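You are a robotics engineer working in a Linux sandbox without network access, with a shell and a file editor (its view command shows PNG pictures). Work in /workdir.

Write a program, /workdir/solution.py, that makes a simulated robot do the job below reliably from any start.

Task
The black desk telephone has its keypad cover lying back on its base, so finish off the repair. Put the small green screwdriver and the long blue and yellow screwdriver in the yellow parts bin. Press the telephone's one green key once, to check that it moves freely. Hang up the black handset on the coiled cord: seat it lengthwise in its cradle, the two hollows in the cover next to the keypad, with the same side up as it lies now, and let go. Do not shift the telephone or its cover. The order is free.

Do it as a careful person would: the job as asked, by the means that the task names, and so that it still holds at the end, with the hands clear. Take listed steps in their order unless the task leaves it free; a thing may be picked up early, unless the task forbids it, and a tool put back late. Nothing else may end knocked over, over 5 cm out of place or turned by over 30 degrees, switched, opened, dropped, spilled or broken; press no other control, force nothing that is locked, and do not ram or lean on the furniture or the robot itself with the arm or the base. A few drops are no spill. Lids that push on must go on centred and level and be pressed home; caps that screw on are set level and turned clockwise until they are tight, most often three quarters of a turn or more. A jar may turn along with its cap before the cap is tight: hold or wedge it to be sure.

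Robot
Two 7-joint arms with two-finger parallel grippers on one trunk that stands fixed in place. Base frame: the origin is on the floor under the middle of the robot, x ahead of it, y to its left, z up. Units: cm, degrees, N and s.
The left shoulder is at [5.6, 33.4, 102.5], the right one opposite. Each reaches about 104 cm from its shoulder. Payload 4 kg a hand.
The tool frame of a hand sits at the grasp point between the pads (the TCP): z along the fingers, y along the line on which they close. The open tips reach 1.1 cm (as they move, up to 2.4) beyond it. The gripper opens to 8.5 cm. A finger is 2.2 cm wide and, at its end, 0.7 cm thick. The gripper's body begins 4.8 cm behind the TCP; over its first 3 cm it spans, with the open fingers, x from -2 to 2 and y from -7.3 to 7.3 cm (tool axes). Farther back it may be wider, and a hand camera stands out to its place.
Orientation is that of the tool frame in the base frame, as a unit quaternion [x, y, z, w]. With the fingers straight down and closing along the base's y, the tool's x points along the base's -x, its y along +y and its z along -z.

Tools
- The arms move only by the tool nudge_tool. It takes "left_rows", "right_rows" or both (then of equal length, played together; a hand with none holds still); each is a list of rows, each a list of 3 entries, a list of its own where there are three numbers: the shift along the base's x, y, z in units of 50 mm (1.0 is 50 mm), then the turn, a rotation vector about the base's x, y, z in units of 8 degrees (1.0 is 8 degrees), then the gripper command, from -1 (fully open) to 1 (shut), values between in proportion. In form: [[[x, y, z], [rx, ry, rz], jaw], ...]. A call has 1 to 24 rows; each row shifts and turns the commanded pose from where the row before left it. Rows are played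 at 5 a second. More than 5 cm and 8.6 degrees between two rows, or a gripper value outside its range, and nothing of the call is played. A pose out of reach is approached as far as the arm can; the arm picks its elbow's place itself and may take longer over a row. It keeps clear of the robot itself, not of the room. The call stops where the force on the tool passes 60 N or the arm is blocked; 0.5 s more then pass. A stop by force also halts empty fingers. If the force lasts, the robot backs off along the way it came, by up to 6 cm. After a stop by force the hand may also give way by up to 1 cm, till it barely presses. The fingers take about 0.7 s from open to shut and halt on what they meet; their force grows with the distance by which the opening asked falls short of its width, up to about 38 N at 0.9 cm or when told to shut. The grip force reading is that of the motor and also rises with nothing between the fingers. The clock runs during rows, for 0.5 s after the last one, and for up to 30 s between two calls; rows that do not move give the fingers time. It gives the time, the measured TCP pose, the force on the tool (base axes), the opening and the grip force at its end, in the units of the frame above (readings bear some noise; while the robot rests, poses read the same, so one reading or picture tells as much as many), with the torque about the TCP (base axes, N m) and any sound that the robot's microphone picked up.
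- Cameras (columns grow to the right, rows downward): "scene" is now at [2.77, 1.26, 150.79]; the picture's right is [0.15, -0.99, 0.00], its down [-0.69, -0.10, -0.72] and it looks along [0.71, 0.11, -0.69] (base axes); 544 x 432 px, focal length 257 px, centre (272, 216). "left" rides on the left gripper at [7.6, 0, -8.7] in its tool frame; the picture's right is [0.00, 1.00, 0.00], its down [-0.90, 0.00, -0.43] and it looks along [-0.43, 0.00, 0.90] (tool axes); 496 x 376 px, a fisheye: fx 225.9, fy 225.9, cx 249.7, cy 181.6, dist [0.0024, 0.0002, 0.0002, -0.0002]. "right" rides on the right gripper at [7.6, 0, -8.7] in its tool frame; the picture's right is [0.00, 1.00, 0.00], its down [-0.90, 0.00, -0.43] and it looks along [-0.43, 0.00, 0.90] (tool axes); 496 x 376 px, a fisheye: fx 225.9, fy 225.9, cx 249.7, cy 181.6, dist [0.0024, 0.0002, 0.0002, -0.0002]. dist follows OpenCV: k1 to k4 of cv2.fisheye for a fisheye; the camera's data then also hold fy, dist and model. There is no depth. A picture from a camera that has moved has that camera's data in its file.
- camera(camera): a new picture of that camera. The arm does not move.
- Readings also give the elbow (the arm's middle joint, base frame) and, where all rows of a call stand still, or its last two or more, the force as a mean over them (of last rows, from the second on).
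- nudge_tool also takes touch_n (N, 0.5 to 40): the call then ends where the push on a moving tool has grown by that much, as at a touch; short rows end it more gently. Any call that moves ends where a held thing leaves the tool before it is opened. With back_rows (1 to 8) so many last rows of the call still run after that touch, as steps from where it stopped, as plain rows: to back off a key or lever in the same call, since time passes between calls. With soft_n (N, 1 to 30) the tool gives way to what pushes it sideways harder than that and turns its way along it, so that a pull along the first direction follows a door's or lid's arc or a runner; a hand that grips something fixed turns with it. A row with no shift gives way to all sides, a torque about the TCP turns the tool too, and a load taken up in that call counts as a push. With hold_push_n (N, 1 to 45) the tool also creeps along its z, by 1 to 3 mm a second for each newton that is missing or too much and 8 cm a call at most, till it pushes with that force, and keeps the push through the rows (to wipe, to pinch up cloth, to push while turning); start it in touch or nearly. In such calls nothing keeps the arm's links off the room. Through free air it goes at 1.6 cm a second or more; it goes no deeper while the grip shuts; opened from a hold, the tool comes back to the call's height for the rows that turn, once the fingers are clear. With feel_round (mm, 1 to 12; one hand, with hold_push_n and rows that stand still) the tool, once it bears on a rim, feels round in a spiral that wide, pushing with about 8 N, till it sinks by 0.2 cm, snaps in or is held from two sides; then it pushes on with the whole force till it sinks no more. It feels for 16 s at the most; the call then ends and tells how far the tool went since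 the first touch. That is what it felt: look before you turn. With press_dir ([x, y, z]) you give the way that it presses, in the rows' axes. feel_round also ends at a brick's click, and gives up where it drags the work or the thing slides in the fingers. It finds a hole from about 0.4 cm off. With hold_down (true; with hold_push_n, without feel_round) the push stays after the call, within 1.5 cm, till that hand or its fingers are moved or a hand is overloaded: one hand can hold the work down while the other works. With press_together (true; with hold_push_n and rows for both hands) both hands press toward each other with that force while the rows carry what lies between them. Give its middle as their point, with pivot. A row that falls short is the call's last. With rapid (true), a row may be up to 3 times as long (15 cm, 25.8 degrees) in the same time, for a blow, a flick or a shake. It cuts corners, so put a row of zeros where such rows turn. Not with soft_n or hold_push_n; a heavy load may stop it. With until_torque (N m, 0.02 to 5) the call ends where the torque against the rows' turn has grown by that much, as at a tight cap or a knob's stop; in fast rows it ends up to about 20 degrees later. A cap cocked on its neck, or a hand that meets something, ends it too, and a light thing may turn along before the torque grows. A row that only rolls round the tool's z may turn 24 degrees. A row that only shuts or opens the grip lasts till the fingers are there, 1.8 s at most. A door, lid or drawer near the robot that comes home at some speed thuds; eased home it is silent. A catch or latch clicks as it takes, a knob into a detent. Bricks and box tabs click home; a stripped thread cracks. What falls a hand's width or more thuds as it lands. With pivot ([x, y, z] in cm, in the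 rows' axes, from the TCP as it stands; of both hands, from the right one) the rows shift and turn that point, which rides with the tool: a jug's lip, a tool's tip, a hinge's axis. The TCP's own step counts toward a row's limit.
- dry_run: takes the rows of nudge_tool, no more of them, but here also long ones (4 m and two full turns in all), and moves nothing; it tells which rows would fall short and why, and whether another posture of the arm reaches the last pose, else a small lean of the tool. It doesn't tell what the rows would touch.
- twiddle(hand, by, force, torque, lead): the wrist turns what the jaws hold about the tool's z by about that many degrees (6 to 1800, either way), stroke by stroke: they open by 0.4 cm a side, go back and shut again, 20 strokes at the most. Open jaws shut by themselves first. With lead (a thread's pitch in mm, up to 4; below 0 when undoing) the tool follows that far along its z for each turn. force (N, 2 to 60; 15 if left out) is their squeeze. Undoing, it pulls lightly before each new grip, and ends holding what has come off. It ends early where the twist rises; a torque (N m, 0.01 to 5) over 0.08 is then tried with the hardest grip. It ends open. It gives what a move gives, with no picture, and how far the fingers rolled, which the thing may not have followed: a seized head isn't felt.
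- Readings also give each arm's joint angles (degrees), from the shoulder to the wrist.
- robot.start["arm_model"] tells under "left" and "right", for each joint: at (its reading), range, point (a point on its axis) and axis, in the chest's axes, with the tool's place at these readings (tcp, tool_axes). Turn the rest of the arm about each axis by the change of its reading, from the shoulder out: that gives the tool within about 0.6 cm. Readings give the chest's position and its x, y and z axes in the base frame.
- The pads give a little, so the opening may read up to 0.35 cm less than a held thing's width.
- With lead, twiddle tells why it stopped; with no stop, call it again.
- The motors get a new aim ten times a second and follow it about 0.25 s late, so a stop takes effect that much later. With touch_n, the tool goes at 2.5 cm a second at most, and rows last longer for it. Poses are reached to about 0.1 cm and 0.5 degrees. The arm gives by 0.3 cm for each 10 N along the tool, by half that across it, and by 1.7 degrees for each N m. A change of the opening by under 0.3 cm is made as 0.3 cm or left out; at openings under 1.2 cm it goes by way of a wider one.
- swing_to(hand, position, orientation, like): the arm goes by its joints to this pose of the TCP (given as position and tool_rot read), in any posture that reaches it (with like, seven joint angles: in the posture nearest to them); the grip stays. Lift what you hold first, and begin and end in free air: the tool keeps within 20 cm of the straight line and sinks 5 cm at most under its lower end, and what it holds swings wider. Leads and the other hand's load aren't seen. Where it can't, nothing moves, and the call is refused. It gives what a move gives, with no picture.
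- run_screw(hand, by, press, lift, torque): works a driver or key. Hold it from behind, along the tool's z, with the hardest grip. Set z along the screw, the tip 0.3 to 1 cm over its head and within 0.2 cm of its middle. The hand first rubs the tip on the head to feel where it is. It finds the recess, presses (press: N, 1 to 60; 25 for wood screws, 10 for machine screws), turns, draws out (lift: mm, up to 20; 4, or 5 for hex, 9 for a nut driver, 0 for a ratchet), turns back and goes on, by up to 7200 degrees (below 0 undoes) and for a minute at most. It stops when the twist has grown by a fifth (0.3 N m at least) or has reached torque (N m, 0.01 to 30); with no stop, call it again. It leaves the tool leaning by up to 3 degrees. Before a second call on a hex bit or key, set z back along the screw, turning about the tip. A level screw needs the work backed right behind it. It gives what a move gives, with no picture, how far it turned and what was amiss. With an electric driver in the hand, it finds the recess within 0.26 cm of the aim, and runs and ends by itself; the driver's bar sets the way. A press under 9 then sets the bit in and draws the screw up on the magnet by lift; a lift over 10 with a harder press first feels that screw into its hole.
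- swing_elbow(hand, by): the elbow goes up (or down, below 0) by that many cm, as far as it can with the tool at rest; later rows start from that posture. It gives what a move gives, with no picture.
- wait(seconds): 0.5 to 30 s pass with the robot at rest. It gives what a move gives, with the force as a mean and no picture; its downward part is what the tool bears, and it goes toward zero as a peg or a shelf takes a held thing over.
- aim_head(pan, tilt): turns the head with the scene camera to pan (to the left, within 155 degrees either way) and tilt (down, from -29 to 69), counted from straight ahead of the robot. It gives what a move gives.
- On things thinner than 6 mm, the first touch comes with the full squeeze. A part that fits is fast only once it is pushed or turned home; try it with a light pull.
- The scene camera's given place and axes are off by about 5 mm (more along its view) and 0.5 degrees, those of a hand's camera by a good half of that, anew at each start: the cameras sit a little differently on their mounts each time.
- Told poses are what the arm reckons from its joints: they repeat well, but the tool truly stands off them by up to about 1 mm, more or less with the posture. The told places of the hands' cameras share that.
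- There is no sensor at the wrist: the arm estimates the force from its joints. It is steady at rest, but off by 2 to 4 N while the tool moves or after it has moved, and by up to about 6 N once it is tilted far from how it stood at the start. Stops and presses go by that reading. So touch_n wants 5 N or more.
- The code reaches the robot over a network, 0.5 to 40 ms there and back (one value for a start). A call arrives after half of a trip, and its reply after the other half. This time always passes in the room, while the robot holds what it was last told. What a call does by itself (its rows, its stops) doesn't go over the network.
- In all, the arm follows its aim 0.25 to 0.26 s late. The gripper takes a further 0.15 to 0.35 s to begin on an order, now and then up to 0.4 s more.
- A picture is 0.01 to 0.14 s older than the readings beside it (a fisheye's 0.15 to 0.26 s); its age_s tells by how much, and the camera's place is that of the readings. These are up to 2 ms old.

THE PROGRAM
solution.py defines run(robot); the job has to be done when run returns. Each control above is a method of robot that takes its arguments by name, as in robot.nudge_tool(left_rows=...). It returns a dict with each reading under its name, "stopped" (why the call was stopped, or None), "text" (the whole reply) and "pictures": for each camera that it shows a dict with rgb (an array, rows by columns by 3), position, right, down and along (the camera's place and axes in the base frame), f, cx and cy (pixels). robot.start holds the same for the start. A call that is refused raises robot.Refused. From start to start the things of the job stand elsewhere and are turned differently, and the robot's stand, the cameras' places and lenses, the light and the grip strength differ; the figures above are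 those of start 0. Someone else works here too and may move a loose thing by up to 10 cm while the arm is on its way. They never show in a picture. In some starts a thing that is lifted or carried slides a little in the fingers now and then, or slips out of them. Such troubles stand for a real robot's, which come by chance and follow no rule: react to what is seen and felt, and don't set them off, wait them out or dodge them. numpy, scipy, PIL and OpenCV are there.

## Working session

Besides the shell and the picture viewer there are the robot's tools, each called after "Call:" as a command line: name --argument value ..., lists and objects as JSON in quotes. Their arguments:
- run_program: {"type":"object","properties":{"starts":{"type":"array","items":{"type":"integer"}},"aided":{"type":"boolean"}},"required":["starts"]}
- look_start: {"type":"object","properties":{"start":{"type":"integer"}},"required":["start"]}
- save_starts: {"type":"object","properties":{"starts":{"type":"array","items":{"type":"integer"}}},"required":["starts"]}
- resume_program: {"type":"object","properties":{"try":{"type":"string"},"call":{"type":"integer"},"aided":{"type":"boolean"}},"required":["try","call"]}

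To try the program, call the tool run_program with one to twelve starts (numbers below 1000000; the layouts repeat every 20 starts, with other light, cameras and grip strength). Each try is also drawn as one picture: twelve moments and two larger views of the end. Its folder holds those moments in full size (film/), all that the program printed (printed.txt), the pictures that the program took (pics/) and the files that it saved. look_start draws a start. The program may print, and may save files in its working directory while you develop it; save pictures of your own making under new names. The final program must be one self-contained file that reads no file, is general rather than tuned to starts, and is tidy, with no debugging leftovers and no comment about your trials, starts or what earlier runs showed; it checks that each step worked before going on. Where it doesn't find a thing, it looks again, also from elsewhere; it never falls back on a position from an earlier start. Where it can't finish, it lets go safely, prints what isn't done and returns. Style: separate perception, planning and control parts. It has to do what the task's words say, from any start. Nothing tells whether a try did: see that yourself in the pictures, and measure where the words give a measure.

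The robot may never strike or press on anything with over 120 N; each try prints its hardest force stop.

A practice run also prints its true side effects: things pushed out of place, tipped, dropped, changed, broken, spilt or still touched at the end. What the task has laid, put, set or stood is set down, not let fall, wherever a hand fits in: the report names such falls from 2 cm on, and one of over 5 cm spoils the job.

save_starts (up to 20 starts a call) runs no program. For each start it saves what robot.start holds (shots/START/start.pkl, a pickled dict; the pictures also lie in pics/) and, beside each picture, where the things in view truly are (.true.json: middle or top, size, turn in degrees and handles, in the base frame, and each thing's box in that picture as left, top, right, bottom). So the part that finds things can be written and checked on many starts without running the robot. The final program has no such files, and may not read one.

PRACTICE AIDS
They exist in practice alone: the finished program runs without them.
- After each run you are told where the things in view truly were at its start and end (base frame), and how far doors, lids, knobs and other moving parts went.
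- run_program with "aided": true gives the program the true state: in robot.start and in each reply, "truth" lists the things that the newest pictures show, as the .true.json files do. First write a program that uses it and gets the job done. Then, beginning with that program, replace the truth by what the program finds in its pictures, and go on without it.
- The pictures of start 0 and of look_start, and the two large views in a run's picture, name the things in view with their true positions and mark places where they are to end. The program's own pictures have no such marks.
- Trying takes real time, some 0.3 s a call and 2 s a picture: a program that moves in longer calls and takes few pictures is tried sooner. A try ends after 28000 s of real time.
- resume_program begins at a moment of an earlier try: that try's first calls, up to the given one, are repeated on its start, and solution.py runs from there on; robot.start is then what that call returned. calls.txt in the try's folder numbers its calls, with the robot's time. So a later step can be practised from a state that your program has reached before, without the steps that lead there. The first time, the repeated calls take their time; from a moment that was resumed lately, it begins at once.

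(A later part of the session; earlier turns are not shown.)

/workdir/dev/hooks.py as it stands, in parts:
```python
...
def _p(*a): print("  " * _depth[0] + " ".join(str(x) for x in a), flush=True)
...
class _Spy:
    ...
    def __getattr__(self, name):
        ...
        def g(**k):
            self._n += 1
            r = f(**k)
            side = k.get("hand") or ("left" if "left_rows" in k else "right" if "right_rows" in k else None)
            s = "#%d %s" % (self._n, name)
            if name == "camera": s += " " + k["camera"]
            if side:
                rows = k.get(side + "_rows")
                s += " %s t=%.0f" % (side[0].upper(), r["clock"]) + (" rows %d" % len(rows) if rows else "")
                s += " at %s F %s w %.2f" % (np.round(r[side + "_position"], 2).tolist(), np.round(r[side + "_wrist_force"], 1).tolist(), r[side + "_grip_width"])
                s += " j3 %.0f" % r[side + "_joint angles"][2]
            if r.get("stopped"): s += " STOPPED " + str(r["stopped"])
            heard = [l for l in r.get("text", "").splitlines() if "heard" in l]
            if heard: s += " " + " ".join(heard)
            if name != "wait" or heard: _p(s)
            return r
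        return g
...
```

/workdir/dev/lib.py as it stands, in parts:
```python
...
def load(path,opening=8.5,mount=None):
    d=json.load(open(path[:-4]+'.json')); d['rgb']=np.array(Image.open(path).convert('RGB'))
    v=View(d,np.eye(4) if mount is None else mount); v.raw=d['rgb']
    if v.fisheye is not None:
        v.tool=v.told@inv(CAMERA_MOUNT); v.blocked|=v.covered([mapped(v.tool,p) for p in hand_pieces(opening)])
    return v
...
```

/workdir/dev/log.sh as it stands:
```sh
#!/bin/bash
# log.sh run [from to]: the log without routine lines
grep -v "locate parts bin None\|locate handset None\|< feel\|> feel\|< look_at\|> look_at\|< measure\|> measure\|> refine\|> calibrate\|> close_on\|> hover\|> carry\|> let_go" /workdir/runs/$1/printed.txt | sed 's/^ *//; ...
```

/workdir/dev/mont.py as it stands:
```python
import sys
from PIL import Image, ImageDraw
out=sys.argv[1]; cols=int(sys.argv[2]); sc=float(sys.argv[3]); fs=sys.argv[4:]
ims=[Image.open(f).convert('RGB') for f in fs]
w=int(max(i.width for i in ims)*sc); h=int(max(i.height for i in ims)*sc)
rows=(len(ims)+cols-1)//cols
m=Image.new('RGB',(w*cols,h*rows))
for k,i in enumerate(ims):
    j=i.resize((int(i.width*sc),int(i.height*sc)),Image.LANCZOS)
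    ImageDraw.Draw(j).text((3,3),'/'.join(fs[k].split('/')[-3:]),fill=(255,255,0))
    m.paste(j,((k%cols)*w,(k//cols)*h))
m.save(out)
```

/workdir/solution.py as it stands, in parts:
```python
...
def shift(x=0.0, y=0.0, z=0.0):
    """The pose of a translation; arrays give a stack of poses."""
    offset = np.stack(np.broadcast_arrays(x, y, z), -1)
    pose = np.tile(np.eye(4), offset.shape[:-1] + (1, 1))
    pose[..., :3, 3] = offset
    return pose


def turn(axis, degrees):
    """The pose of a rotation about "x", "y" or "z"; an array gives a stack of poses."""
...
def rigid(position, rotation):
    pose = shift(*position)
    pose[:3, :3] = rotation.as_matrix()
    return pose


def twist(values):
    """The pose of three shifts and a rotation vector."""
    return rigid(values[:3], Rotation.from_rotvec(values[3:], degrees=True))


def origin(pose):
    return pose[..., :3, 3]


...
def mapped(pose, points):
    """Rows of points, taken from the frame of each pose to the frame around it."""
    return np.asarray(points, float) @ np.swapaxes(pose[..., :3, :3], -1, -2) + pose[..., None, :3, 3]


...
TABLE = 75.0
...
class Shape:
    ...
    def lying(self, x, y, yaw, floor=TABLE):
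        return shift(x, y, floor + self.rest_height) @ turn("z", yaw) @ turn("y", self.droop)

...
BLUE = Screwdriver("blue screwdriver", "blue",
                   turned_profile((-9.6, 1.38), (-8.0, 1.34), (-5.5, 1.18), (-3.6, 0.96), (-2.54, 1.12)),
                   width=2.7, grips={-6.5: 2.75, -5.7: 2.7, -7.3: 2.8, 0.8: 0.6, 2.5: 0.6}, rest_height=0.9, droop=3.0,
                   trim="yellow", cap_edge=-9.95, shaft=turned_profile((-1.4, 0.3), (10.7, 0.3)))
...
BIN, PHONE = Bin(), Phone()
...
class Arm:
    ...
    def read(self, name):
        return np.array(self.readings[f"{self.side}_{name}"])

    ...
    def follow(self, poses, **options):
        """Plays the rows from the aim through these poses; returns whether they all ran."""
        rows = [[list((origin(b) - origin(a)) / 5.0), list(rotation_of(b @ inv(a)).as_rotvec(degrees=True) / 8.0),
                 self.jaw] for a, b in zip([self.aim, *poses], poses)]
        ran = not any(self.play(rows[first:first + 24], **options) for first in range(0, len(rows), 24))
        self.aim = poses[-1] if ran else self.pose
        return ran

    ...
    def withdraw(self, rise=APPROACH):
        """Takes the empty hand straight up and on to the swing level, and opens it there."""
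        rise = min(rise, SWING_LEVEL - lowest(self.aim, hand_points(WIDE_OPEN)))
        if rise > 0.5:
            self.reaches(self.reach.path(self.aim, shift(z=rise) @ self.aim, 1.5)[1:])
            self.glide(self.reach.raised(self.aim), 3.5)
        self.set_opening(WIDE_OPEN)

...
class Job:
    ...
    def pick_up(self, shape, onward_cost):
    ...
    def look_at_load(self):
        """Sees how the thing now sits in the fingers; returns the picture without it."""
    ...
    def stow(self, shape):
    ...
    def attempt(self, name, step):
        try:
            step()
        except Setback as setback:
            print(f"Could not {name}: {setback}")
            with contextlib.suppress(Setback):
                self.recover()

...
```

View /workdir/runs/011_start1/film.png

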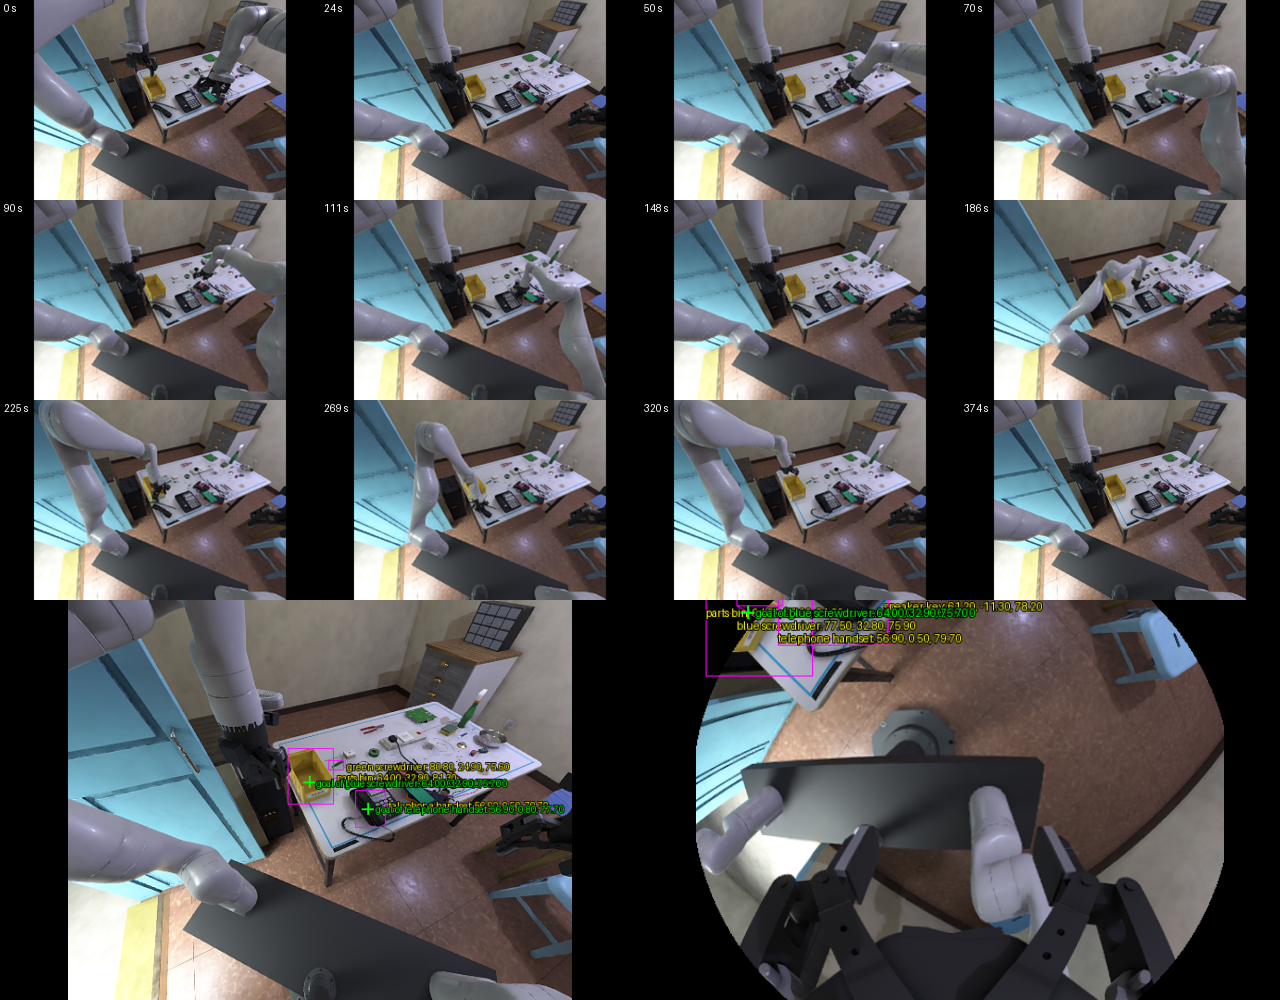

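```bash
cd /workdir && cat > dev/exp1.py <<'EOF'


def run(robot):
    r = dict(robot.start)
    def show(tag, rep):
        print(tag, "t %.1f" % rep["clock"] if "clock" in rep else "", rep.get("left_position"), rep.get("left_grip_width"), rep.get("left_gripper_force"), rep.get("stopped"))
        for t in rep.get("truth", []) or []:
            if "screwdriver" in str(t.get("name")): print("     ", {k: v for k, v in t.items() if k not in ("box",)})
    show("start", r)
    show("cam", robot.camera(camera="left"))
    for k in range(7):
        rep = robot.nudge_tool(left_rows=[[[-0.7 / 5, 1.45 / 5, 0], [0, 0, -4.4 / 8], 1.0]] * 2)
        show("move", rep); print(rep["text"][:0])
        show("cam", robot.camera(camera="left"))
EOF
cat src/a_*.py dev/exp1.py > solution.py
```

```text
(no output)
```

Call:
resume_program --try "011_start1" --call 90 --aided true

```text
start 1: the program ran to its end; ended at 202 s after 15 calls; force stops 0; side effects: blue screwdriver was dropped, not set down; blue screwdriver was let fall 15 cm into its place; picture: runs/012_start1/film.png
truly, at the start (base frame, cm): green screwdriver middle [77.4, 28.4, 75.6], turned 36.0 degrees; parts bin middle [64.0, 32.9, 81.2], turned -45.0 degrees; blue screwdriver middle [73.1, -7.6, 75.9], turned -141.0 degrees; telephone handset middle [44.3, 17.6, 77.0], turned 166.0 degrees; handset cradle top [56.9, 0.8, 77.7], turned -45.0 degrees; star key middle [56.3, -6.4, 78.2], slid to -0.0 (shut 0.0, open 0.2); seven key middle [57.6, -5.2, 78.3], slid to -0.0 (shut 0.0, open 0.2); zero key middle [57.9, -8.0, 78.2], slid to -0.0 (shut 0.0, open 0.2); four key middle [58.9, -3.9, 78.5], slid to -0.0 (shut 0.0, open 0.2); five key middle [60.5, -5.4, 78.5], slid to -0.0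 (shut 0.0, open 0.2); one key middle [60.2, -2.6, 78.7], slid to -0.0 (shut 0.0, open 0.2); six key middle [62.0, -7.0, 78.5], slid to -0.0 (shut 0.0, open 0.2); telephone cover middle [61.5, -2.2, 78.0], turned -45.0 degrees; strip of black tape middle [37.7, 5.1, 75.0], turned -45.0 degrees; telephone base middle [63.1, -0.7, 76.7], turned -46.0 degrees; smartphone middle [73.7, -18.0, 79.5], turned -40.0 degrees
truly, at the end (base frame, cm): green screwdriver middle [78.5, 29.0, 75.7], turned 10.0 degrees; parts bin middle [63.9, 32.9, 81.3], turned -45.0 degrees; blue screwdriver middle [82.4, 24.1, 76.0], turned 16.0 degrees; speaker key middle [61.2, -11.3, 78.2], slid to -0.0 (shut 0.0, open 0.2); telephone handset middle [44.3, 17.6, 77.0], turned 166.0 degrees; handset cradle top [56.9, 0.8, 77.7], turned -45.0 degrees; coiled cord middle [49.8, 21.1, 75.5]; line plug tab middle [84.3, 19.0, 76.0], turned to -0.0 degrees (shut 0.0, open 7.0); line plug middle [84.5, 18.7, 75.5], turned 25.0 degrees; hook switch middle [61.8, 5.7, 78.6], slid to -0.0 (shut 0.0, open 0.6); case screw middle [48.1, 13.9, 75.2], turned -169.0 degrees; case screw middle [47.2, 10.6, 75.2], turned 46.0 degrees; solder offcut middle [48.3, 9.8, 75.1], turned -45.0 degrees; volume key middle [63.0, -0.1, 79.0], slid to -0.0 (shut 0.0, open 0.2); telephone base middle [63.1, -0.7, 76.7], turned -46.0 degrees; exit key middle [64.2, -1.3, 79.0], slid to -0.0 (shut 0.0, open 0.2)
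truly, parts that move: star key slides from 0 (shut) to 2 (open) mm: -0 at the start, -0 to -0 on the way, -0 at the end; seven key slides from 0 (shut) to 2 (open) mm: -0 at the start, -0 to -0 on the way, -0 at the end; zero key slides from 0 (shut) to 2 (open) mm: -0 at the start, -0 to -0 on the way, -0 at the end; four key slides from 0 (shut) to 2 (open) mm: -0 at the start, -0 to -0 on the way, -0 at the end; five key slides from 0 (shut) to 2 (open) mm: -0 at the start, -0 to -0 on the way, -0 at the end; one key slides from 0 (shut) to 2 (open) mm: -0 at the start, -0 to -0 on the way, -0 at the end; six key slides from 0 (shut) to 2 (open) mm: -0 at the start, -0 to -0 on the way, -0 at the end; multimeter dial turns from 0 (shut) to 90 (open) degrees: -0 at the start, -0 to -0 on the way, -0 at the end
.7], 'size': [11.9, 1.5, 1.5], 'yaw': 10.0, 'tilt': 90, 'foot_top_z': [74.7, 76.7]}
      {'name': 'blue screwdriver', 'centre': [82.4, 24.1, 76.0], 'size': [22.0, 2.7, 2.7], 'yaw': 16.0, 'tilt': 90, 'foot_top_z': [74.2, 77.9]}

cam  None None None None
      {'name': 'green screwdriver', 'centre': [78.5, 29.0, 75.7], 'size': [11.9, 1.5, 1.5], 'yaw': 10.0, 'tilt': 90, 'foot_top_z': [74.7, 76.7]}
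      {'name': 'blue screwdriver', 'centre': [82.4, 24.1, 76.0], 'size': [22.0, 2.7, 2.7], 'yaw': 16.0, 'tilt': 90, 'foot_top_z': [74.2, 77.9]}
move t 199.2 [67.9, 25.66, 92.96] 0.0 18.1 None
      {'name': 'green screwdriver', 'centre': [78.5, 29.0, 75.7], 'size': [11.9, 1.5, 1.5], 'yaw': 10.0, 'tilt': 90, 'foot_top_z': [74.7, 76.7]}
      {'name': 'blue screwdriver', 'centre': [82.4, 24.1, 76.0], 'size': [22.0, 2.7, 2.7], 'yaw': 16.0, 'tilt': 90, 'foot_top_z': [74.2, 77.9]}

cam  None None None None
      {'name': 'green screwdriver', 'centre': [78.5, 29.0, 75.7], 'size': [11.9, 1.5, 1.5], 'yaw': 10.0, 'tilt': 90, 'foot_top_z': [74.7, 76.7]}
      {'name': 'blue screwdriver', 'centre': [82.4, 24.1, 76.0], 'size': [22.0, 2.7, 2.7], 'yaw': 16.0, 'tilt': 90, 'foot_top_z': [74.2, 77.9]}
move t 200.2 [66.44, 28.55, 92.9] 0.0 17.9 None
      {'name': 'green screwdriver', 'centre': [78.5, 29.0, 75.7], 'size': [11.9, 1.5, 1.5], 'yaw': 10.0, 'tilt': 90, 'foot_top_z': [74.7, 76.7]}
      {'name': 'blue screwdriver', 'centre': [82.4, 24.1, 76.0], 'size': [22.0, 2.7, 2.7], 'yaw': 16.0, 'tilt': 90, 'foot_top_z': [74.2, 77.9]}

cam  None None None None
      {'name': 'green screwdriver', 'centre': [78.5, 29.0, 75.7], 'size': [11.9, 1.5, 1.5], 'yaw': 10.0, 'tilt': 90, 'foot_top_z': [74.7, 76.7]}
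      {'name': 'blue screwdriver', 'centre': [82.4, 24.1, 76.0], 'size': [22.0, 2.7, 2.7], 'yaw': 16.0, 'tilt': 90, 'foot_top_z': [74.2, 77.9]}
move t 202.0 [65.12, 31.43, 92.87] 0.0 17.9 None
      {'name': 'green screwdriver', 'centre': [78.5, 29.0, 75.7], 'size': [11.9, 1.5, 1.5], 'yaw': 10.0, 'tilt': 90, 'foot_top_z': [74.7, 76.7]}
      {'name': 'blue screwdriver', 'centre': [82.4, 24.1, 76.0], 'size': [22.0, 2.7, 2.7], 'yaw': 16.0, 'tilt': 90, 'foot_top_z': [74.2, 77.9]}

cam  None None None None
      {'name': 'green screwdriver', 'centre': [78.5, 29.0, 75.7], 'size': [11.9, 1.5, 1.5], 'yaw': 10.0, 'tilt': 90, 'foot_top_z': [74.7, 76.7]}
      {'name': 'blue screwdriver', 'centre': [82.4, 24.1, 76.0], 'size': [22.0, 2.7, 2.7], 'yaw': 16.0, 'tilt': 90, 'foot_top_z': [74.2, 77.9]}
```

```bash
cd /workdir && grep -v "green" runs/012_start1/printed.txt | cut -c1-200 | head -24; cd runs/012_start1/pics; ls *.png; python /workdir/dev/mont.py /workdir/view/a.png 3 0.9 $(ls *left.png | head -6)
```

```text
start t 194.4 [73.71, 13.65, 92.94] 0.56 19.9 None
      {'name': 'blue screwdriver', 'centre': [74.4, 13.2, 91.2], 'size': [22.0, 2.7, 2.7], 'yaw': 135.0, 'tilt': 7, 'foot_top_z': [88.4, 93.9]}
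cam  None None None None
      {'name': 'blue screwdriver', 'centre': [74.4, 13.2, 91.1], 'size': [22.0, 2.7, 2.7], 'yaw': 135.0, 'tilt': 7, 'foot_top_z': [88.4, 93.9]}
move t 195.4 [72.32, 16.5, 92.97] 0.56 20.2 None
      {'name': 'blue screwdriver', 'centre': [73.0, 15.9, 91.2], 'size': [22.0, 2.7, 2.7], 'yaw': 127.0, 'tilt': 7, 'foot_top_z': [88.5, 94.0]}

cam  None None None None
      {'name': 'blue screwdriver', 'centre': [73.0, 15.9, 91.2], 'size': [22.0, 2.7, 2.7], 'yaw': 127.0, 'tilt': 7, 'foot_top_z': [88.5, 94.0]}
move t 196.3 [70.95, 19.42, 92.97] 0.56 20.0 None
      {'name': 'blue screwdriver', 'centre': [71.5, 18.8, 91.2], 'size': [22.0, 2.7, 2.7], 'yaw': 118.0, 'tilt': 7, 'foot_top_z': [88.5, 93.9]}

cam  None None None None
      {'name': 'blue screwdriver', 'centre': [71.5, 18.8, 91.2], 'size': [22.0, 2.7, 2.7], 'yaw': 118.0, 'tilt': 7, 'foot_top_z': [88.5, 93.9]}
move t 197.5 [69.54, 22.3, 92.96] 0.0 15.2 None
      {'name': 'blue screwdriver', 'centre': [72.7, 21.5, 85.0], 'size': [22.0, 2.7, 2.7], 'yaw': 77.0, 'tilt': 94, 'foot_top_z': [74.9, 95.2]}

cam  None None None None
      {'name': 'blue screwdriver', 'centre': [73.1, 22.9, 84.8], 'size': [22.0, 2.7, 2.7], 'yaw': 75.0, 'tilt': 96, 'foot_top_z': [75.3, 94.2]}
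move t 198.2 [69.3, 22.77, 92.9] 0.0 18.0 stopped in row 1 (left hand): the held thing left the tool; the commanded pose is now the measured one
      {'name': 'blue screwdriver', 'centre': [82.4, 24.1, 76.0], 'size': [22.0, 2.7, 2.7], 'yaw': 16.0, 'tilt': 90, 'foot_top_z': [74.2, 77.9]}

cam  None None None None
      {'name': 'blue screwdriver', 'centre': [82.4, 24.1, 76.0], 'size': [22.0, 2.7, 2.7], 'yaw': 16.0, 'tilt': 90, 'foot_top_z': [74.2, 77.9]}
113_left.png
115_left.png
118_left.png
120_left.png
122_left.png
124_left.png
126_left.png
128_left.png
```

View /workdir/view/a.png

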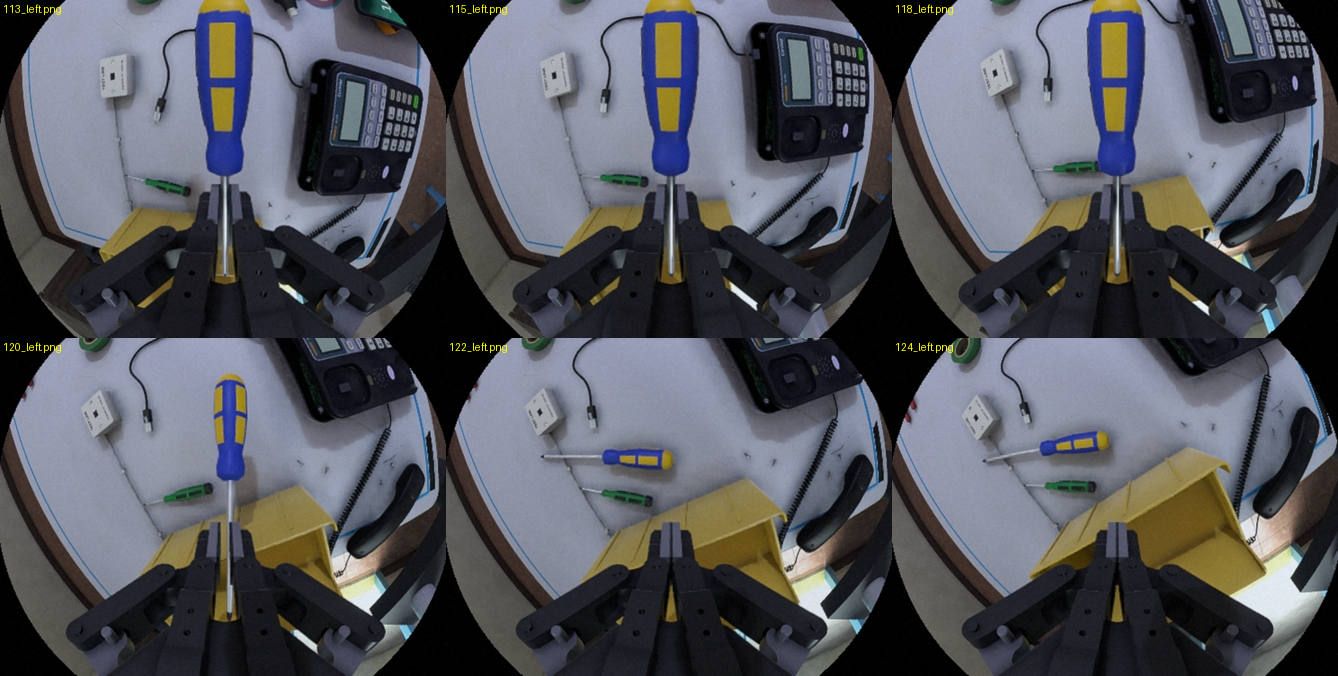

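```bash
cd /workdir && cat > dev/exp2.py <<'EOF'


def run(robot):
    job = Job(robot)
    sc = job.scene
    B = shift(64.0, 32.9, TABLE) @ turn("z", -45); P = shift(61.52, -2.16, TABLE) @ turn("z", -45.2)
    sc.poses.update({BIN: B, PHONE: P, BLUE: BLUE.lying(74.48, 13.24, 135.5)})
    job.arms["left"].mount_error = twist([-0.05, 0.02, -0.52, 0.04, -0.0, 0.14]); job.arms["left"].calibrated = True
    job.reaches = [job.arms["left"].reach]
    BLUE.grips = {-6.5: 2.75, -5.7: 2.7}
    job.pick_up(BLUE, lambda g: 0.0)
    arm = job.load.arm
    last = None
    for k in range(60):
        arm.follow([shift(y=(1.5 if k % 4 < 2 else -1.5) * s) @ arm.aim for s in (0.5, 1.0)])
        r = arm.readings
        t = [t for t in r["truth"] if t["name"] == "blue screwdriver"]
        rel = np.round(np.subtract(t[0]["centre"], r["left_position"]), 1).tolist() if t else None
        print("t %.1f" % r["clock"], r["left_grip_width"], rel, t and (t[0]["yaw"], t[0]["tilt"], round(np.ptp(t[0]["foot_top_z"]), 1)), r["stopped"])
        if r["left_grip_width"] < 0.3: break
    job.look_at_load()
EOF
cat src/[a-f]_*.py dev/exp2.py > solution.py
```

```text
(no output)
```

Call:
resume_program --try "011_start1" --call 74 --aided true

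```text
start 1: the program crashed; ended at 230 s after 45 calls; force stops 0; side effects: blue screwdriver was dropped, not set down; blue screwdriver was let fall 6 cm into its place; picture: runs/013_start1/film.png
truly, at the start (base frame, cm): green screwdriver middle [77.4, 28.4, 75.6], turned 36.0 degrees; parts bin middle [64.0, 32.9, 81.2], turned -45.0 degrees; blue screwdriver middle [73.1, -7.6, 75.9], turned -141.0 degrees; telephone handset middle [44.3, 17.6, 77.0], turned 166.0 degrees; handset cradle top [56.9, 0.8, 77.7], turned -45.0 degrees; star key middle [56.3, -6.4, 78.2], slid to -0.0 (shut 0.0, open 0.2); seven key middle [57.6, -5.2, 78.3], slid to -0.0 (shut 0.0, open 0.2); zero key middle [57.9, -8.0, 78.2], slid to -0.0 (shut 0.0, open 0.2); four key middle [58.9, -3.9, 78.5], slid to -0.0 (shut 0.0, open 0.2); five key middle [60.5, -5.4, 78.5], slid to -0.0 (shut 0.0, open 0.2); one key middle [60.2, -2.6, 78.7], slid to -0.0 (shut 0.0, open 0.2); six key middle [62.0, -7.0, 78.5], slid to -0.0 (shut 0.0, open 0.2); telephone cover middle [61.5, -2.2, 78.0], turned -45.0 degrees; strip of black tape middle [37.7, 5.1, 75.0], turned -45.0 degrees; telephone base middle [63.1, -0.7, 76.7], turned -46.0 degrees; smartphone middle [73.7, -18.0, 79.5], turned -40.0 degrees
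truly, at the end (base frame, cm): green screwdriver middle [77.4, 28.4, 75.6], turned 36.0 degrees; parts bin middle [64.0, 32.9, 81.3], turned -45.0 degrees; blue screwdriver middle [73.3, 16.5, 75.9], turned 138.0 degrees; speaker key middle [61.2, -11.3, 78.2], slid to -0.0 (shut 0.0, open 0.2); telephone handset middle [44.3, 17.6, 77.0], turned 166.0 degrees; handset cradle top [56.9, 0.8, 77.7], turned -45.0 degrees; line cord middle [84.1, 6.9, 75.2]; line plug tab middle [84.3, 19.0, 76.0], turned to -0.0 degrees (shut 0.0, open 7.0); line plug middle [84.5, 18.7, 75.5], turned 25.0 degrees; hook switch middle [61.8, 5.7, 78.6], slid to -0.0 (shut 0.0, open 0.6); part-used glue stick middle [84.7, -4.8, 76.5], turned -23.0 degrees; delete key middle [65.4, -2.5, 79.0], slid to -0.0 (shut 0.0, open 0.2); exit key middle [64.2, -1.3, 79.0], slid to -0.0 (shut 0.0, open 0.2); calls key middle [66.6, -3.7, 79.0], slid to -0.0 (shut 0.0, open 0.2); volume key middle [63.0, -0.1, 79.0], slid to -0.0 (shut 0.0, open 0.2); menu key middle [67.8, -5.0, 79.0], slid to -0.0 (shut 0.0, open 0.2)
truly, parts that move: star key slides from 0 (shut) to 2 (open) mm: -0 at the start, -0 to -0 on the way, -0 at the end; seven key slides from 0 (shut) to 2 (open) mm: -0 at the start, -0 to -0 on the way, -0 at the end; zero key slides from 0 (shut) to 2 (open) mm: -0 at the start, -0 to -0 on the way, -0 at the end; four key slides from 0 (shut) to 2 (open) mm: -0 at the start, -0 to -0 on the way, -0 at the end; five key slides from 0 (shut) to 2 (open) mm: -0 at the start, -0 to -0 on the way, -0 at the end; one key slides from 0 (shut) to 2 (open) mm: -0 at the start, -0 to -0 on the way, -0 at the end; six key slides from 0 (shut) to 2 (open) mm: -0 at the start, -0 to -0 on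 the way, -0 at the end; multimeter dial turns from 0 (shut) to 90 (open) degrees: -0 at the start, -0 to -0 on the way, -0 at the end
t 207.6 2.67 [-4.0, 3.9, -1.9] (136.0, 4, np.float64(4.0)) None
t 208.6 2.67 [-4.0, 3.9, -1.9] (136.0, 4, np.float64(4.1)) None
t 209.5 2.67 [-4.0, 3.9, -1.9] (136.0, 3, np.float64(4.1)) None
t 210.5 2.67 [-4.0, 4.0, -1.9] (136.0, 3, np.float64(4.0)) None
t 211.5 2.67 [-4.0, 4.0, -1.9] (136.0, 4, np.float64(4.0)) None
t 212.4 2.67 [-4.0, 3.9, -1.8] (136.0, 4, np.float64(4.1)) None
t 213.3 2.67 [-4.0, 4.0, -1.9] (136.0, 3, np.float64(4.0)) None
t 214.4 2.67 [-4.1, 4.0, -1.9] (136.0, 3, np.float64(4.0)) None
t 215.4 2.67 [-4.0, 3.9, -1.9] (136.0, 4, np.float64(4.0)) None
t 216.3 2.67 [-4.0, 3.9, -1.9] (136.0, 4, np.float64(4.1)) None
t 217.2 2.67 [-4.0, 3.9, -1.9] (136.0, 3, np.float64(4.0)) None
t 218.2 2.67 [-4.0, 3.9, -1.9] (136.0, 3, np.float64(4.0)) None
t 219.1 2.67 [-4.0, 3.9, -2.0] (136.0, 4, np.float64(4.1)) None
t 220.0 2.67 [-4.0, 3.9, -1.9] (136.0, 4, np.float64(4.1)) None
t 221.1 2.67 [-4.0, 4.0, -1.8] (136.0, 4, np.float64(4.0)) None
t 222.1 2.67 [-4.0, 3.9, -1.9] (136.0, 3, np.float64(4.0)) None
t 223.0 2.67 [-4.0, 3.9, -2.2] (136.0, 5, np.float64(4.7)) None
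t 224.1 2.67 [-4.0, 3.9, -2.2] (136.0, 5, np.float64(4.8)) None
t 225.0 2.67 [-4.0, 3.9, -2.2] (136.0, 5, np.float64(4.8)) None
t 226.1 2.67 [-3.9, 3.8, -2.9] (136.0, 9, np.float64(6.0)) None
t 227.0 2.67 [-3.9, 3.8, -2.9] (136.0, 9, np.float64(6.0)) None
t 227.9 2.67 [-3.9, 3.8, -2.9] (136.0, 9, np.float64(6.0)) None
t 228.9 2.04 [-5.0, 5.0, -7.9] (136.0, 7, np.float64(5.6)) None
t 229.3 0.0 [-5.2, 5.7, -10.0] (138.0, 46, np.float64(5.2)) stopped in row 1 (left hand): the held thing left the tool; the commanded pose is now the measured one
Traceback (most recent call last):
  File "solution.py", line 1620, in run
    job.look_at_load()
    ~~~~~~~~~~~~~~~~^^
  File "solution.py", line 1395, in look_at_load
    raise Setback(f"the {load.shape.name} has slipped")
<run_path>.Setback: the blue screwdriver has slipped
```

```bash
cd /workdir && cat runs/013*/printed.txt | head -30; tail -30 runs/013*/calls.txt | head -0; sed -n '74,96p' runs/013*/calls.txt | tr '\n' ';'
```

```text
t 207.6 2.67 [-4.0, 3.9, -1.9] (136.0, 4, np.float64(4.0)) None
t 208.6 2.67 [-4.0, 3.9, -1.9] (136.0, 4, np.float64(4.1)) None
t 209.5 2.67 [-4.0, 3.9, -1.9] (136.0, 3, np.float64(4.1)) None
t 210.5 2.67 [-4.0, 4.0, -1.9] (136.0, 3, np.float64(4.0)) None
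t 211.5 2.67 [-4.0, 4.0, -1.9] (136.0, 4, np.float64(4.0)) None
t 212.4 2.67 [-4.0, 3.9, -1.8] (136.0, 4, np.float64(4.1)) None
t 213.3 2.67 [-4.0, 4.0, -1.9] (136.0, 3, np.float64(4.0)) None
t 214.4 2.67 [-4.1, 4.0, -1.9] (136.0, 3, np.float64(4.0)) None
t 215.4 2.67 [-4.0, 3.9, -1.9] (136.0, 4, np.float64(4.0)) None
t 216.3 2.67 [-4.0, 3.9, -1.9] (136.0, 4, np.float64(4.1)) None
t 217.2 2.67 [-4.0, 3.9, -1.9] (136.0, 3, np.float64(4.0)) None
t 218.2 2.67 [-4.0, 3.9, -1.9] (136.0, 3, np.float64(4.0)) None
t 219.1 2.67 [-4.0, 3.9, -2.0] (136.0, 4, np.float64(4.1)) None
t 220.0 2.67 [-4.0, 3.9, -1.9] (136.0, 4, np.float64(4.1)) None
t 221.1 2.67 [-4.0, 4.0, -1.8] (136.0, 4, np.float64(4.0)) None
t 222.1 2.67 [-4.0, 3.9, -1.9] (136.0, 3, np.float64(4.0)) None
t 223.0 2.67 [-4.0, 3.9, -2.2] (136.0, 5, np.float64(4.7)) None
t 224.1 2.67 [-4.0, 3.9, -2.2] (136.0, 5, np.float64(4.8)) None
t 225.0 2.67 [-4.0, 3.9, -2.2] (136.0, 5, np.float64(4.8)) None
t 226.1 2.67 [-3.9, 3.8, -2.9] (136.0, 9, np.float64(6.0)) None
t 227.0 2.67 [-3.9, 3.8, -2.9] (136.0, 9, np.float64(6.0)) None
t 227.9 2.67 [-3.9, 3.8, -2.9] (136.0, 9, np.float64(6.0)) None
t 228.9 2.04 [-5.0, 5.0, -7.9] (136.0, 7, np.float64(5.6)) None
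t 229.3 0.0 [-5.2, 5.7, -10.0] (138.0, 46, np.float64(5.2)) stopped in row 1 (left hand): the held thing left the tool; the commanded pose is now the measured one
Traceback (most recent call last):
  File "solution.py", line 1620, in run
74 170.5 s camera;75 172.8 s swing_to;76 173.9 s wait;77 173.9 s camera;78 186.2 s swing_to;79 187.3 s wait;80 187.3 s camera;81 189.9 s nudge_tool;82 191.0 s wait;83 191.0 s camera;84 192.5 s nudge_tool;85 194.4 s nudge_tool;86 199.5 s nudge_tool;87 200.5 s wait;88 200.6 s camera;89 201.6 s nudge_tool;90 203.3 s nudge_tool;91 205.2 s nudge_tool;92 206.3 s wait;93 206.3 s camera;94 207.6 s nudge_tool;95 208.6 s nudge_tool;96 209.5 s nudge_tool;
```

```bash
cd /workdir && tail -4 runs/013*/calls.txt; cat > dev/exp3.py <<'EOF'


def run(robot):
    job = Job(robot)
    sc = job.scene
    B = shift(64.0, 32.9, TABLE) @ turn("z", -45); P = shift(61.52, -2.16, TABLE) @ turn("z", -45.2)
    sc.poses.update({BIN: B, PHONE: P, BLUE: BLUE.lying(73.3, 16.5, 138)})
    job.arms["left"].mount_error = twist([-0.05, 0.02, -0.52, 0.04, -0.0, 0.14]); job.arms["left"].calibrated = True
    job.reaches = [job.arms["left"].reach]
    BLUE.grips = {-6.5: 2.75, -5.7: 2.7}
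    job.arms["left"].jaw = 1.0
    job.arms["left"].withdraw()
    job.attempt("blue", lambda: job.stow(BLUE))
EOF
cat src/[a-f]_*.py dev/exp3.py dev/hooks.py > solution.py
```

```text
116 228.9 s nudge_tool
117 229.3 s nudge_tool
118 230.3 s wait
119 230.4 s camera
```

Call:
resume_program --try "013_start1" --call 117

```text
start 1: the program ran to its end; ended at 285 s after 27 calls; force stops 0; side effects: blue screwdriver was dropped, not set down; blue screwdriver was let fall 16 cm into its place; picture: runs/014_start1/film.png
truly, at the start (base frame, cm): green screwdriver middle [77.4, 28.4, 75.6], turned 36.0 degrees; parts bin middle [64.0, 32.9, 81.2], turned -45.0 degrees; blue screwdriver middle [73.1, -7.6, 75.9], turned -141.0 degrees; telephone handset middle [44.3, 17.6, 77.0], turned 166.0 degrees; handset cradle top [56.9, 0.8, 77.7], turned -45.0 degrees; star key middle [56.3, -6.4, 78.2], slid to -0.0 (shut 0.0, open 0.2); seven key middle [57.6, -5.2, 78.3], slid to -0.0 (shut 0.0, open 0.2); zero key middle [57.9, -8.0, 78.2], slid to -0.0 (shut 0.0, open 0.2); four key middle [58.9, -3.9, 78.5], slid to -0.0 (shut 0.0, open 0.2); five key middle [60.5, -5.4, 78.5], slid to -0.0 (shut 0.0, open 0.2); one key middle [60.2, -2.6, 78.7], slid to -0.0 (shut 0.0, open 0.2); six key middle [62.0, -7.0, 78.5], slid to -0.0 (shut 0.0, open 0.2); telephone cover middle [61.5, -2.2, 78.0], turned -45.0 degrees; strip of black tape middle [37.7, 5.1, 75.0], turned -45.0 degrees; telephone base middle [63.1, -0.7, 76.7], turned -46.0 degrees; smartphone middle [73.7, -18.0, 79.5], turned -40.0 degrees
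truly, at the end (base frame, cm): green screwdriver middle [77.4, 28.4, 75.6], turned 36.0 degrees; parts bin middle [63.8, 33.1, 81.3], turned -46.0 degrees; blue screwdriver middle [71.2, 15.0, 75.9], turned 135.0 degrees; speaker key middle [61.2, -11.3, 78.2], slid to -0.0 (shut 0.0, open 0.2); telephone handset middle [44.3, 17.6, 77.0], turned 166.0 degrees; handset cradle top [56.9, 0.8, 77.7], turned -45.0 degrees; line cord middle [84.1, 6.9, 75.2]; hook switch middle [61.8, 5.7, 78.6], slid to -0.0 (shut 0.0, open 0.6); line plug tab middle [84.3, 19.0, 76.0], turned to -0.0 degrees (shut 0.0, open 7.0); exit key middle [64.2, -1.3, 79.0], slid to -0.0 (shut 0.0, open 0.2); volume key middle [63.0, -0.1, 79.0], slid to -0.0 (shut 0.0, open 0.2); delete key middle [65.4, -2.5, 79.0], slid to -0.0 (shut 0.0, open 0.2); calls key middle [66.6, -3.7, 79.0], slid to -0.0 (shut 0.0, open 0.2); line plug middle [84.5, 18.7, 75.5], turned 25.0 degrees; menu key middle [67.8, -5.0, 79.0], slid to -0.0 (shut 0.0, open 0.2); hold key middle [63.0, -2.5, 78.8], slid to -0.0 (shut 0.0, open 0.2)
truly, parts that move: star key slides from 0 (shut) to 2 (open) mm: -0 at the start, -0 to -0 on the way, -0 at the end; seven key slides from 0 (shut) to 2 (open) mm: -0 at the start, -0 to -0 on the way, -0 at the end; zero key slides from 0 (shut) to 2 (open) mm: -0 at the start, -0 to -0 on the way, -0 at the end; four key slides from 0 (shut) to 2 (open) mm: -0 at the start, -0 to -0 on the way, -0 at the end; five key slides from 0 (shut) to 2 (open) mm: -0 at the start, -0 to -0 on the way, -0 at the end; one key slides from 0 (shut) to 2 (open) mm: -0 at the start, -0 to -0 on the way, -0 at the end; six key slides from 0 (shut) to 2 (open) mm: -0 at the start, -0 to -0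 on the way, -0 at the end; speaker key slides from 0 (shut) to 2 (open) mm: -0 at the start, -0 to -0 on the way, -0 at the end
ocate blue screwdriver (71.23 14.84 75.90|yaw 135.2 pitch 3.0)
          locate parts bin None
      < refine Grasp('left', -6.5, 0, -6) open 4.2 cost 0.07 tool (75.63 10.31 77.89|yaw 134.8 pitch 6.0)
      #13 nudge_tool L t=264 rows 6 at [75.61, 10.32, 85.9] F [-3.4, 1.4, 2.2] w 8.53 j3 2
      > refine left blue screwdriver Grasp('left', -6.5, 0, -6) open 4.2 cost 0.07 tool (75.63 10.31 77.89|yaw 134.8 pitch 6.0)
        #15 camera left
          locate blue screwdriver (71.23 14.76 75.90|yaw 136.0 pitch 3.0)
          locate parts bin None
      < refine Grasp('left', -6.5, 0, -6) open 4.2 cost 0.09 tool (75.70 10.29 77.89|yaw 135.6 pitch 6.0)
      #16 nudge_tool L t=266 rows 1 at [75.78, 10.25, 85.89] F [-3.1, 1.1, 2.0] w 8.53 j3 2
    < hover_over Grasp('left', -6.5, 0, -6) open 4.2 cost 0.09 tool (75.70 10.29 77.89|yaw 135.6 pitch 6.0)
    > close_on blue screwdriver Grasp('left', -6.5, 0, -6) open 4.2 cost 0.09 tool (75.70 10.29 77.89|yaw 135.6 pitch 6.0)
      #17 nudge_tool L t=268 rows 3 at [75.77, 10.26, 85.88] F [-3.3, 1.0, 2.2] w 4.20 j3 2
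      > feel_toward (75.72 10.29 77.74|yaw 135.6 pitch 6.0)
        #18 nudge_tool L t=273 rows 22 at [75.75, 10.27, 77.74] F [-1.9, 1.4, 3.0] w 4.20 j3 0
      < feel_toward 0.04
      #20 camera left
      #21 nudge_tool L t=275 rows 1 at [75.73, 10.29, 77.87] F [-1.5, 1.5, 3.0] w 4.20 j3 0
      #22 nudge_tool L t=277 rows 3 at [75.73, 10.29, 77.89] F [-1.6, 1.5, 3.0] w 2.67 j3 0
    < close_on True
    #23 nudge_tool L t=278 rows 7 at [75.68, 10.24, 83.14] F [-2.5, 0.4, 1.1] w 0.00 j3 0 STOPPED stopped in row 5 (left hand): the held thing left the tool; the commanded pose is now the measured one
  ! pick_up: the left arm did not get through: stopped in row 5 (left hand): the held thing left the tool; the commanded pose is now the measured one
! stow: the left arm did not get through: stopped in row 5 (left hand): the held thing left the tool; the commanded pose is now the measured one
Could not blue: the left arm did not get through: stopped in row 5 (left hand): the held thing left the tool; the commanded pose is now the measured one
> recover
  #24 nudge_tool L t=280 rows 3 at [75.64, 10.25, 83.15] F [-1.9, -0.9, 1.0] w 4.40 j3 0
  #25 nudge_tool L t=283 rows 11 at [75.71, 10.31, 95.48] F [-2.4, -0.1, 1.0] w 4.40 j3 2
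  #26 nudge_tool L t=283 rows 1 at [75.68, 10.25, 95.77] F [-2.9, -0.5, 0.8] w 4.40 j3 1
  #27 nudge_tool L t=285 rows 3 at [75.67, 10.22, 95.82] F [-2.8, 0.0, 2.3] w 8.53 j3 1
cpu 6 s
```

```bash
cd /workdir && dev/log.sh 014_start1 1 30;  cd runs/014_start1/pics; ls *.png; python /workdir/dev/mont.py /workdir/view/a.png 3 0.9 $(ls *left.png | head -6)
```

```text
#1 nt L t=232 rows 7 at [78.33, 9.38, 93.74] F [-1.9, 0.9, 0.5] w 2.67 j3 4
#2 nt L t=233 rows 2 at [78.37, 9.33, 95.62] F [-0.9, 0.1, -0.5] w 2.67 j3 4
#3 nt L t=235 rows 3 at [78.45, 9.35, 95.6] F [-0.5, -0.4, 1.1] w 8.53 j3 4 heard: thud
> stow blue
> check_bin
#4 swing_to L t=243 at [61.12, 32.87, 99.93] F [-1.2, -1.8, 2.0] w 8.53 j3 0
#6 camera left
locate parts bin (63.73 33.09 75.00|yaw -45.8 pitch -0.0)
in bin {}
> pick_up blue function
> find blue
#7 swing_to L t=247 at [74.95, 13.24, 95.51] F [-1.6, 0.6, 0.2] w 8.53 j3 -1
#9 camera left
locate blue (71.15 14.85 75.90|yaw 135.6 pitch 3.0)
locate green None
#10 swing_to L t=260 at [75.58, 10.36, 95.76] F [-3.3, 1.5, 1.9] w 8.53 j3 1
#12 camera left
locate blue (71.23 14.84 75.90|yaw 135.2 pitch 3.0)
< refine Grasp('left', -6.5, 0, -6) open 4.2 cost 0.07 tool (75.63 10.31 77.89|yaw 134.8 pitch 6.0)
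#13 nt L t=264 rows 6 at [75.61, 10.32, 85.9] F [-3.4, 1.4, 2.2] w 8.53 j3 2
#15 camera left
locate blue (71.23 14.76 75.90|yaw 136.0 pitch 3.0)
< refine Grasp('left', -6.5, 0, -6) open 4.2 cost 0.09 tool (75.70 10.29 77.89|yaw 135.6 pitch 6.0)
#16 nt L t=266 rows 1 at [75.78, 10.25, 85.89] F [-3.1, 1.1, 2.0] w 8.53 j3 2
< hover_over Grasp('left', -6.5, 0, -6) open 4.2 cost 0.09 tool (75.70 10.29 77.89|yaw 135.6 pitch 6.0)
#17 nt L t=268 rows 3 at [75.77, 10.26, 85.88] F [-3.3, 1.0, 2.2] w 4.20 j3 2
#18 nt L t=273 rows 22 at [75.75, 10.27, 77.74] F [-1.9, 1.4, 3.0] w 4.20 j3 0
#20 camera left
#21 nt L t=275 rows 1 at [75.73, 10.29, 77.87] F [-1.5, 1.5, 3.0] w 4.20 j3 0
#22 nt L t=277 rows 3 at [75.73, 10.29, 77.89] F [-1.6, 1.5, 3.0] w 2.67 j3 0
150_left.png
154_left.png
157_left.png
161_left.png
166_left.png
```

View /workdir/view/a.png

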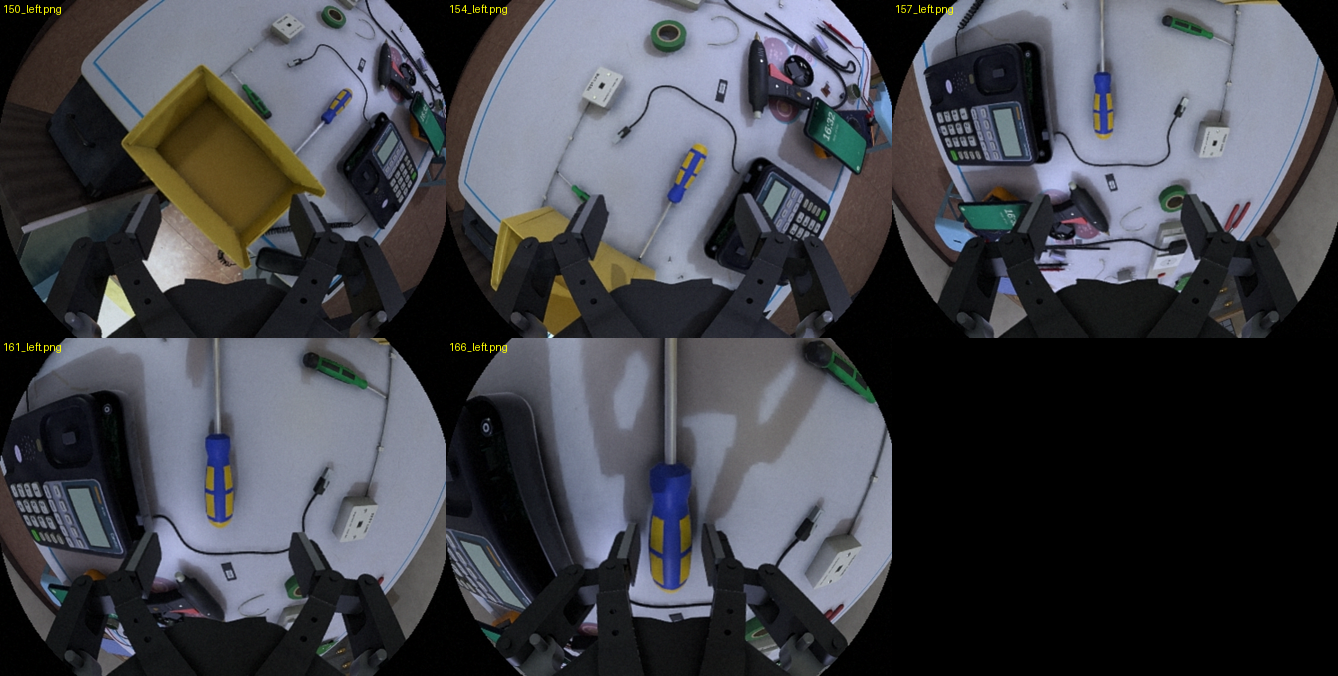

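```bash
cd /workdir && tail -2 runs/014*/calls.txt; cat > dev/exp3.py <<'EOF'


def run(robot):
    job = Job(robot)
    sc = job.scene
    B = shift(64.0, 32.9, TABLE) @ turn("z", -45); P = shift(61.52, -2.16, TABLE) @ turn("z", -45.2)
    sc.poses.update({BIN: B, PHONE: P, BLUE: BLUE.lying(71.3, 15.0, 135)})
    job.arms["left"].mount_error = twist([-0.05, 0.02, -0.52, 0.04, -0.0, 0.14]); job.arms["left"].calibrated = True
    job.reaches = [job.arms["left"].reach]
    BLUE.grips = {-6.5: 2.75, -5.7: 2.7}
    for k in range(4):
        if BLUE not in sc.in_bin:
            job.attempt("blue", lambda: job.stow(BLUE))
EOF
python - <<'EOF'
s=open('/workdir/dev/hooks.py').read()
s=s.replace("""            if name != "wait" or heard: _p(s)
""","""            if side and r[side + "_grip_width"] < 5 and r.get("truth"):
                tool = rigid(r[side + "_position"], Rotation.from_quat(r[side + "_tool_rot"]))
                for t in r["truth"]:
                    if t["name"] in ("blue screwdriver", "green screwdriver", "telephone handset") and norm(np.subtract(t["centre"], origin(tool))) < 12:
                        s += " | %s %s span %.1f" % (t["name"][:5], np.round(mapped(inv(tool), [t["centre"]])[0], 1).tolist(), np.ptp(t["foot_top_z"]))
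            if name != "wait" or heard: _p(s)
""")
open('/workdir/dev/hooks.py','w').write(s)
EOF
cat src/[a-f]_*.py dev/exp3.py dev/hooks.py > solution.py
```

```text
143 283.4 s nudge_tool
144 285.2 s nudge_tool
```

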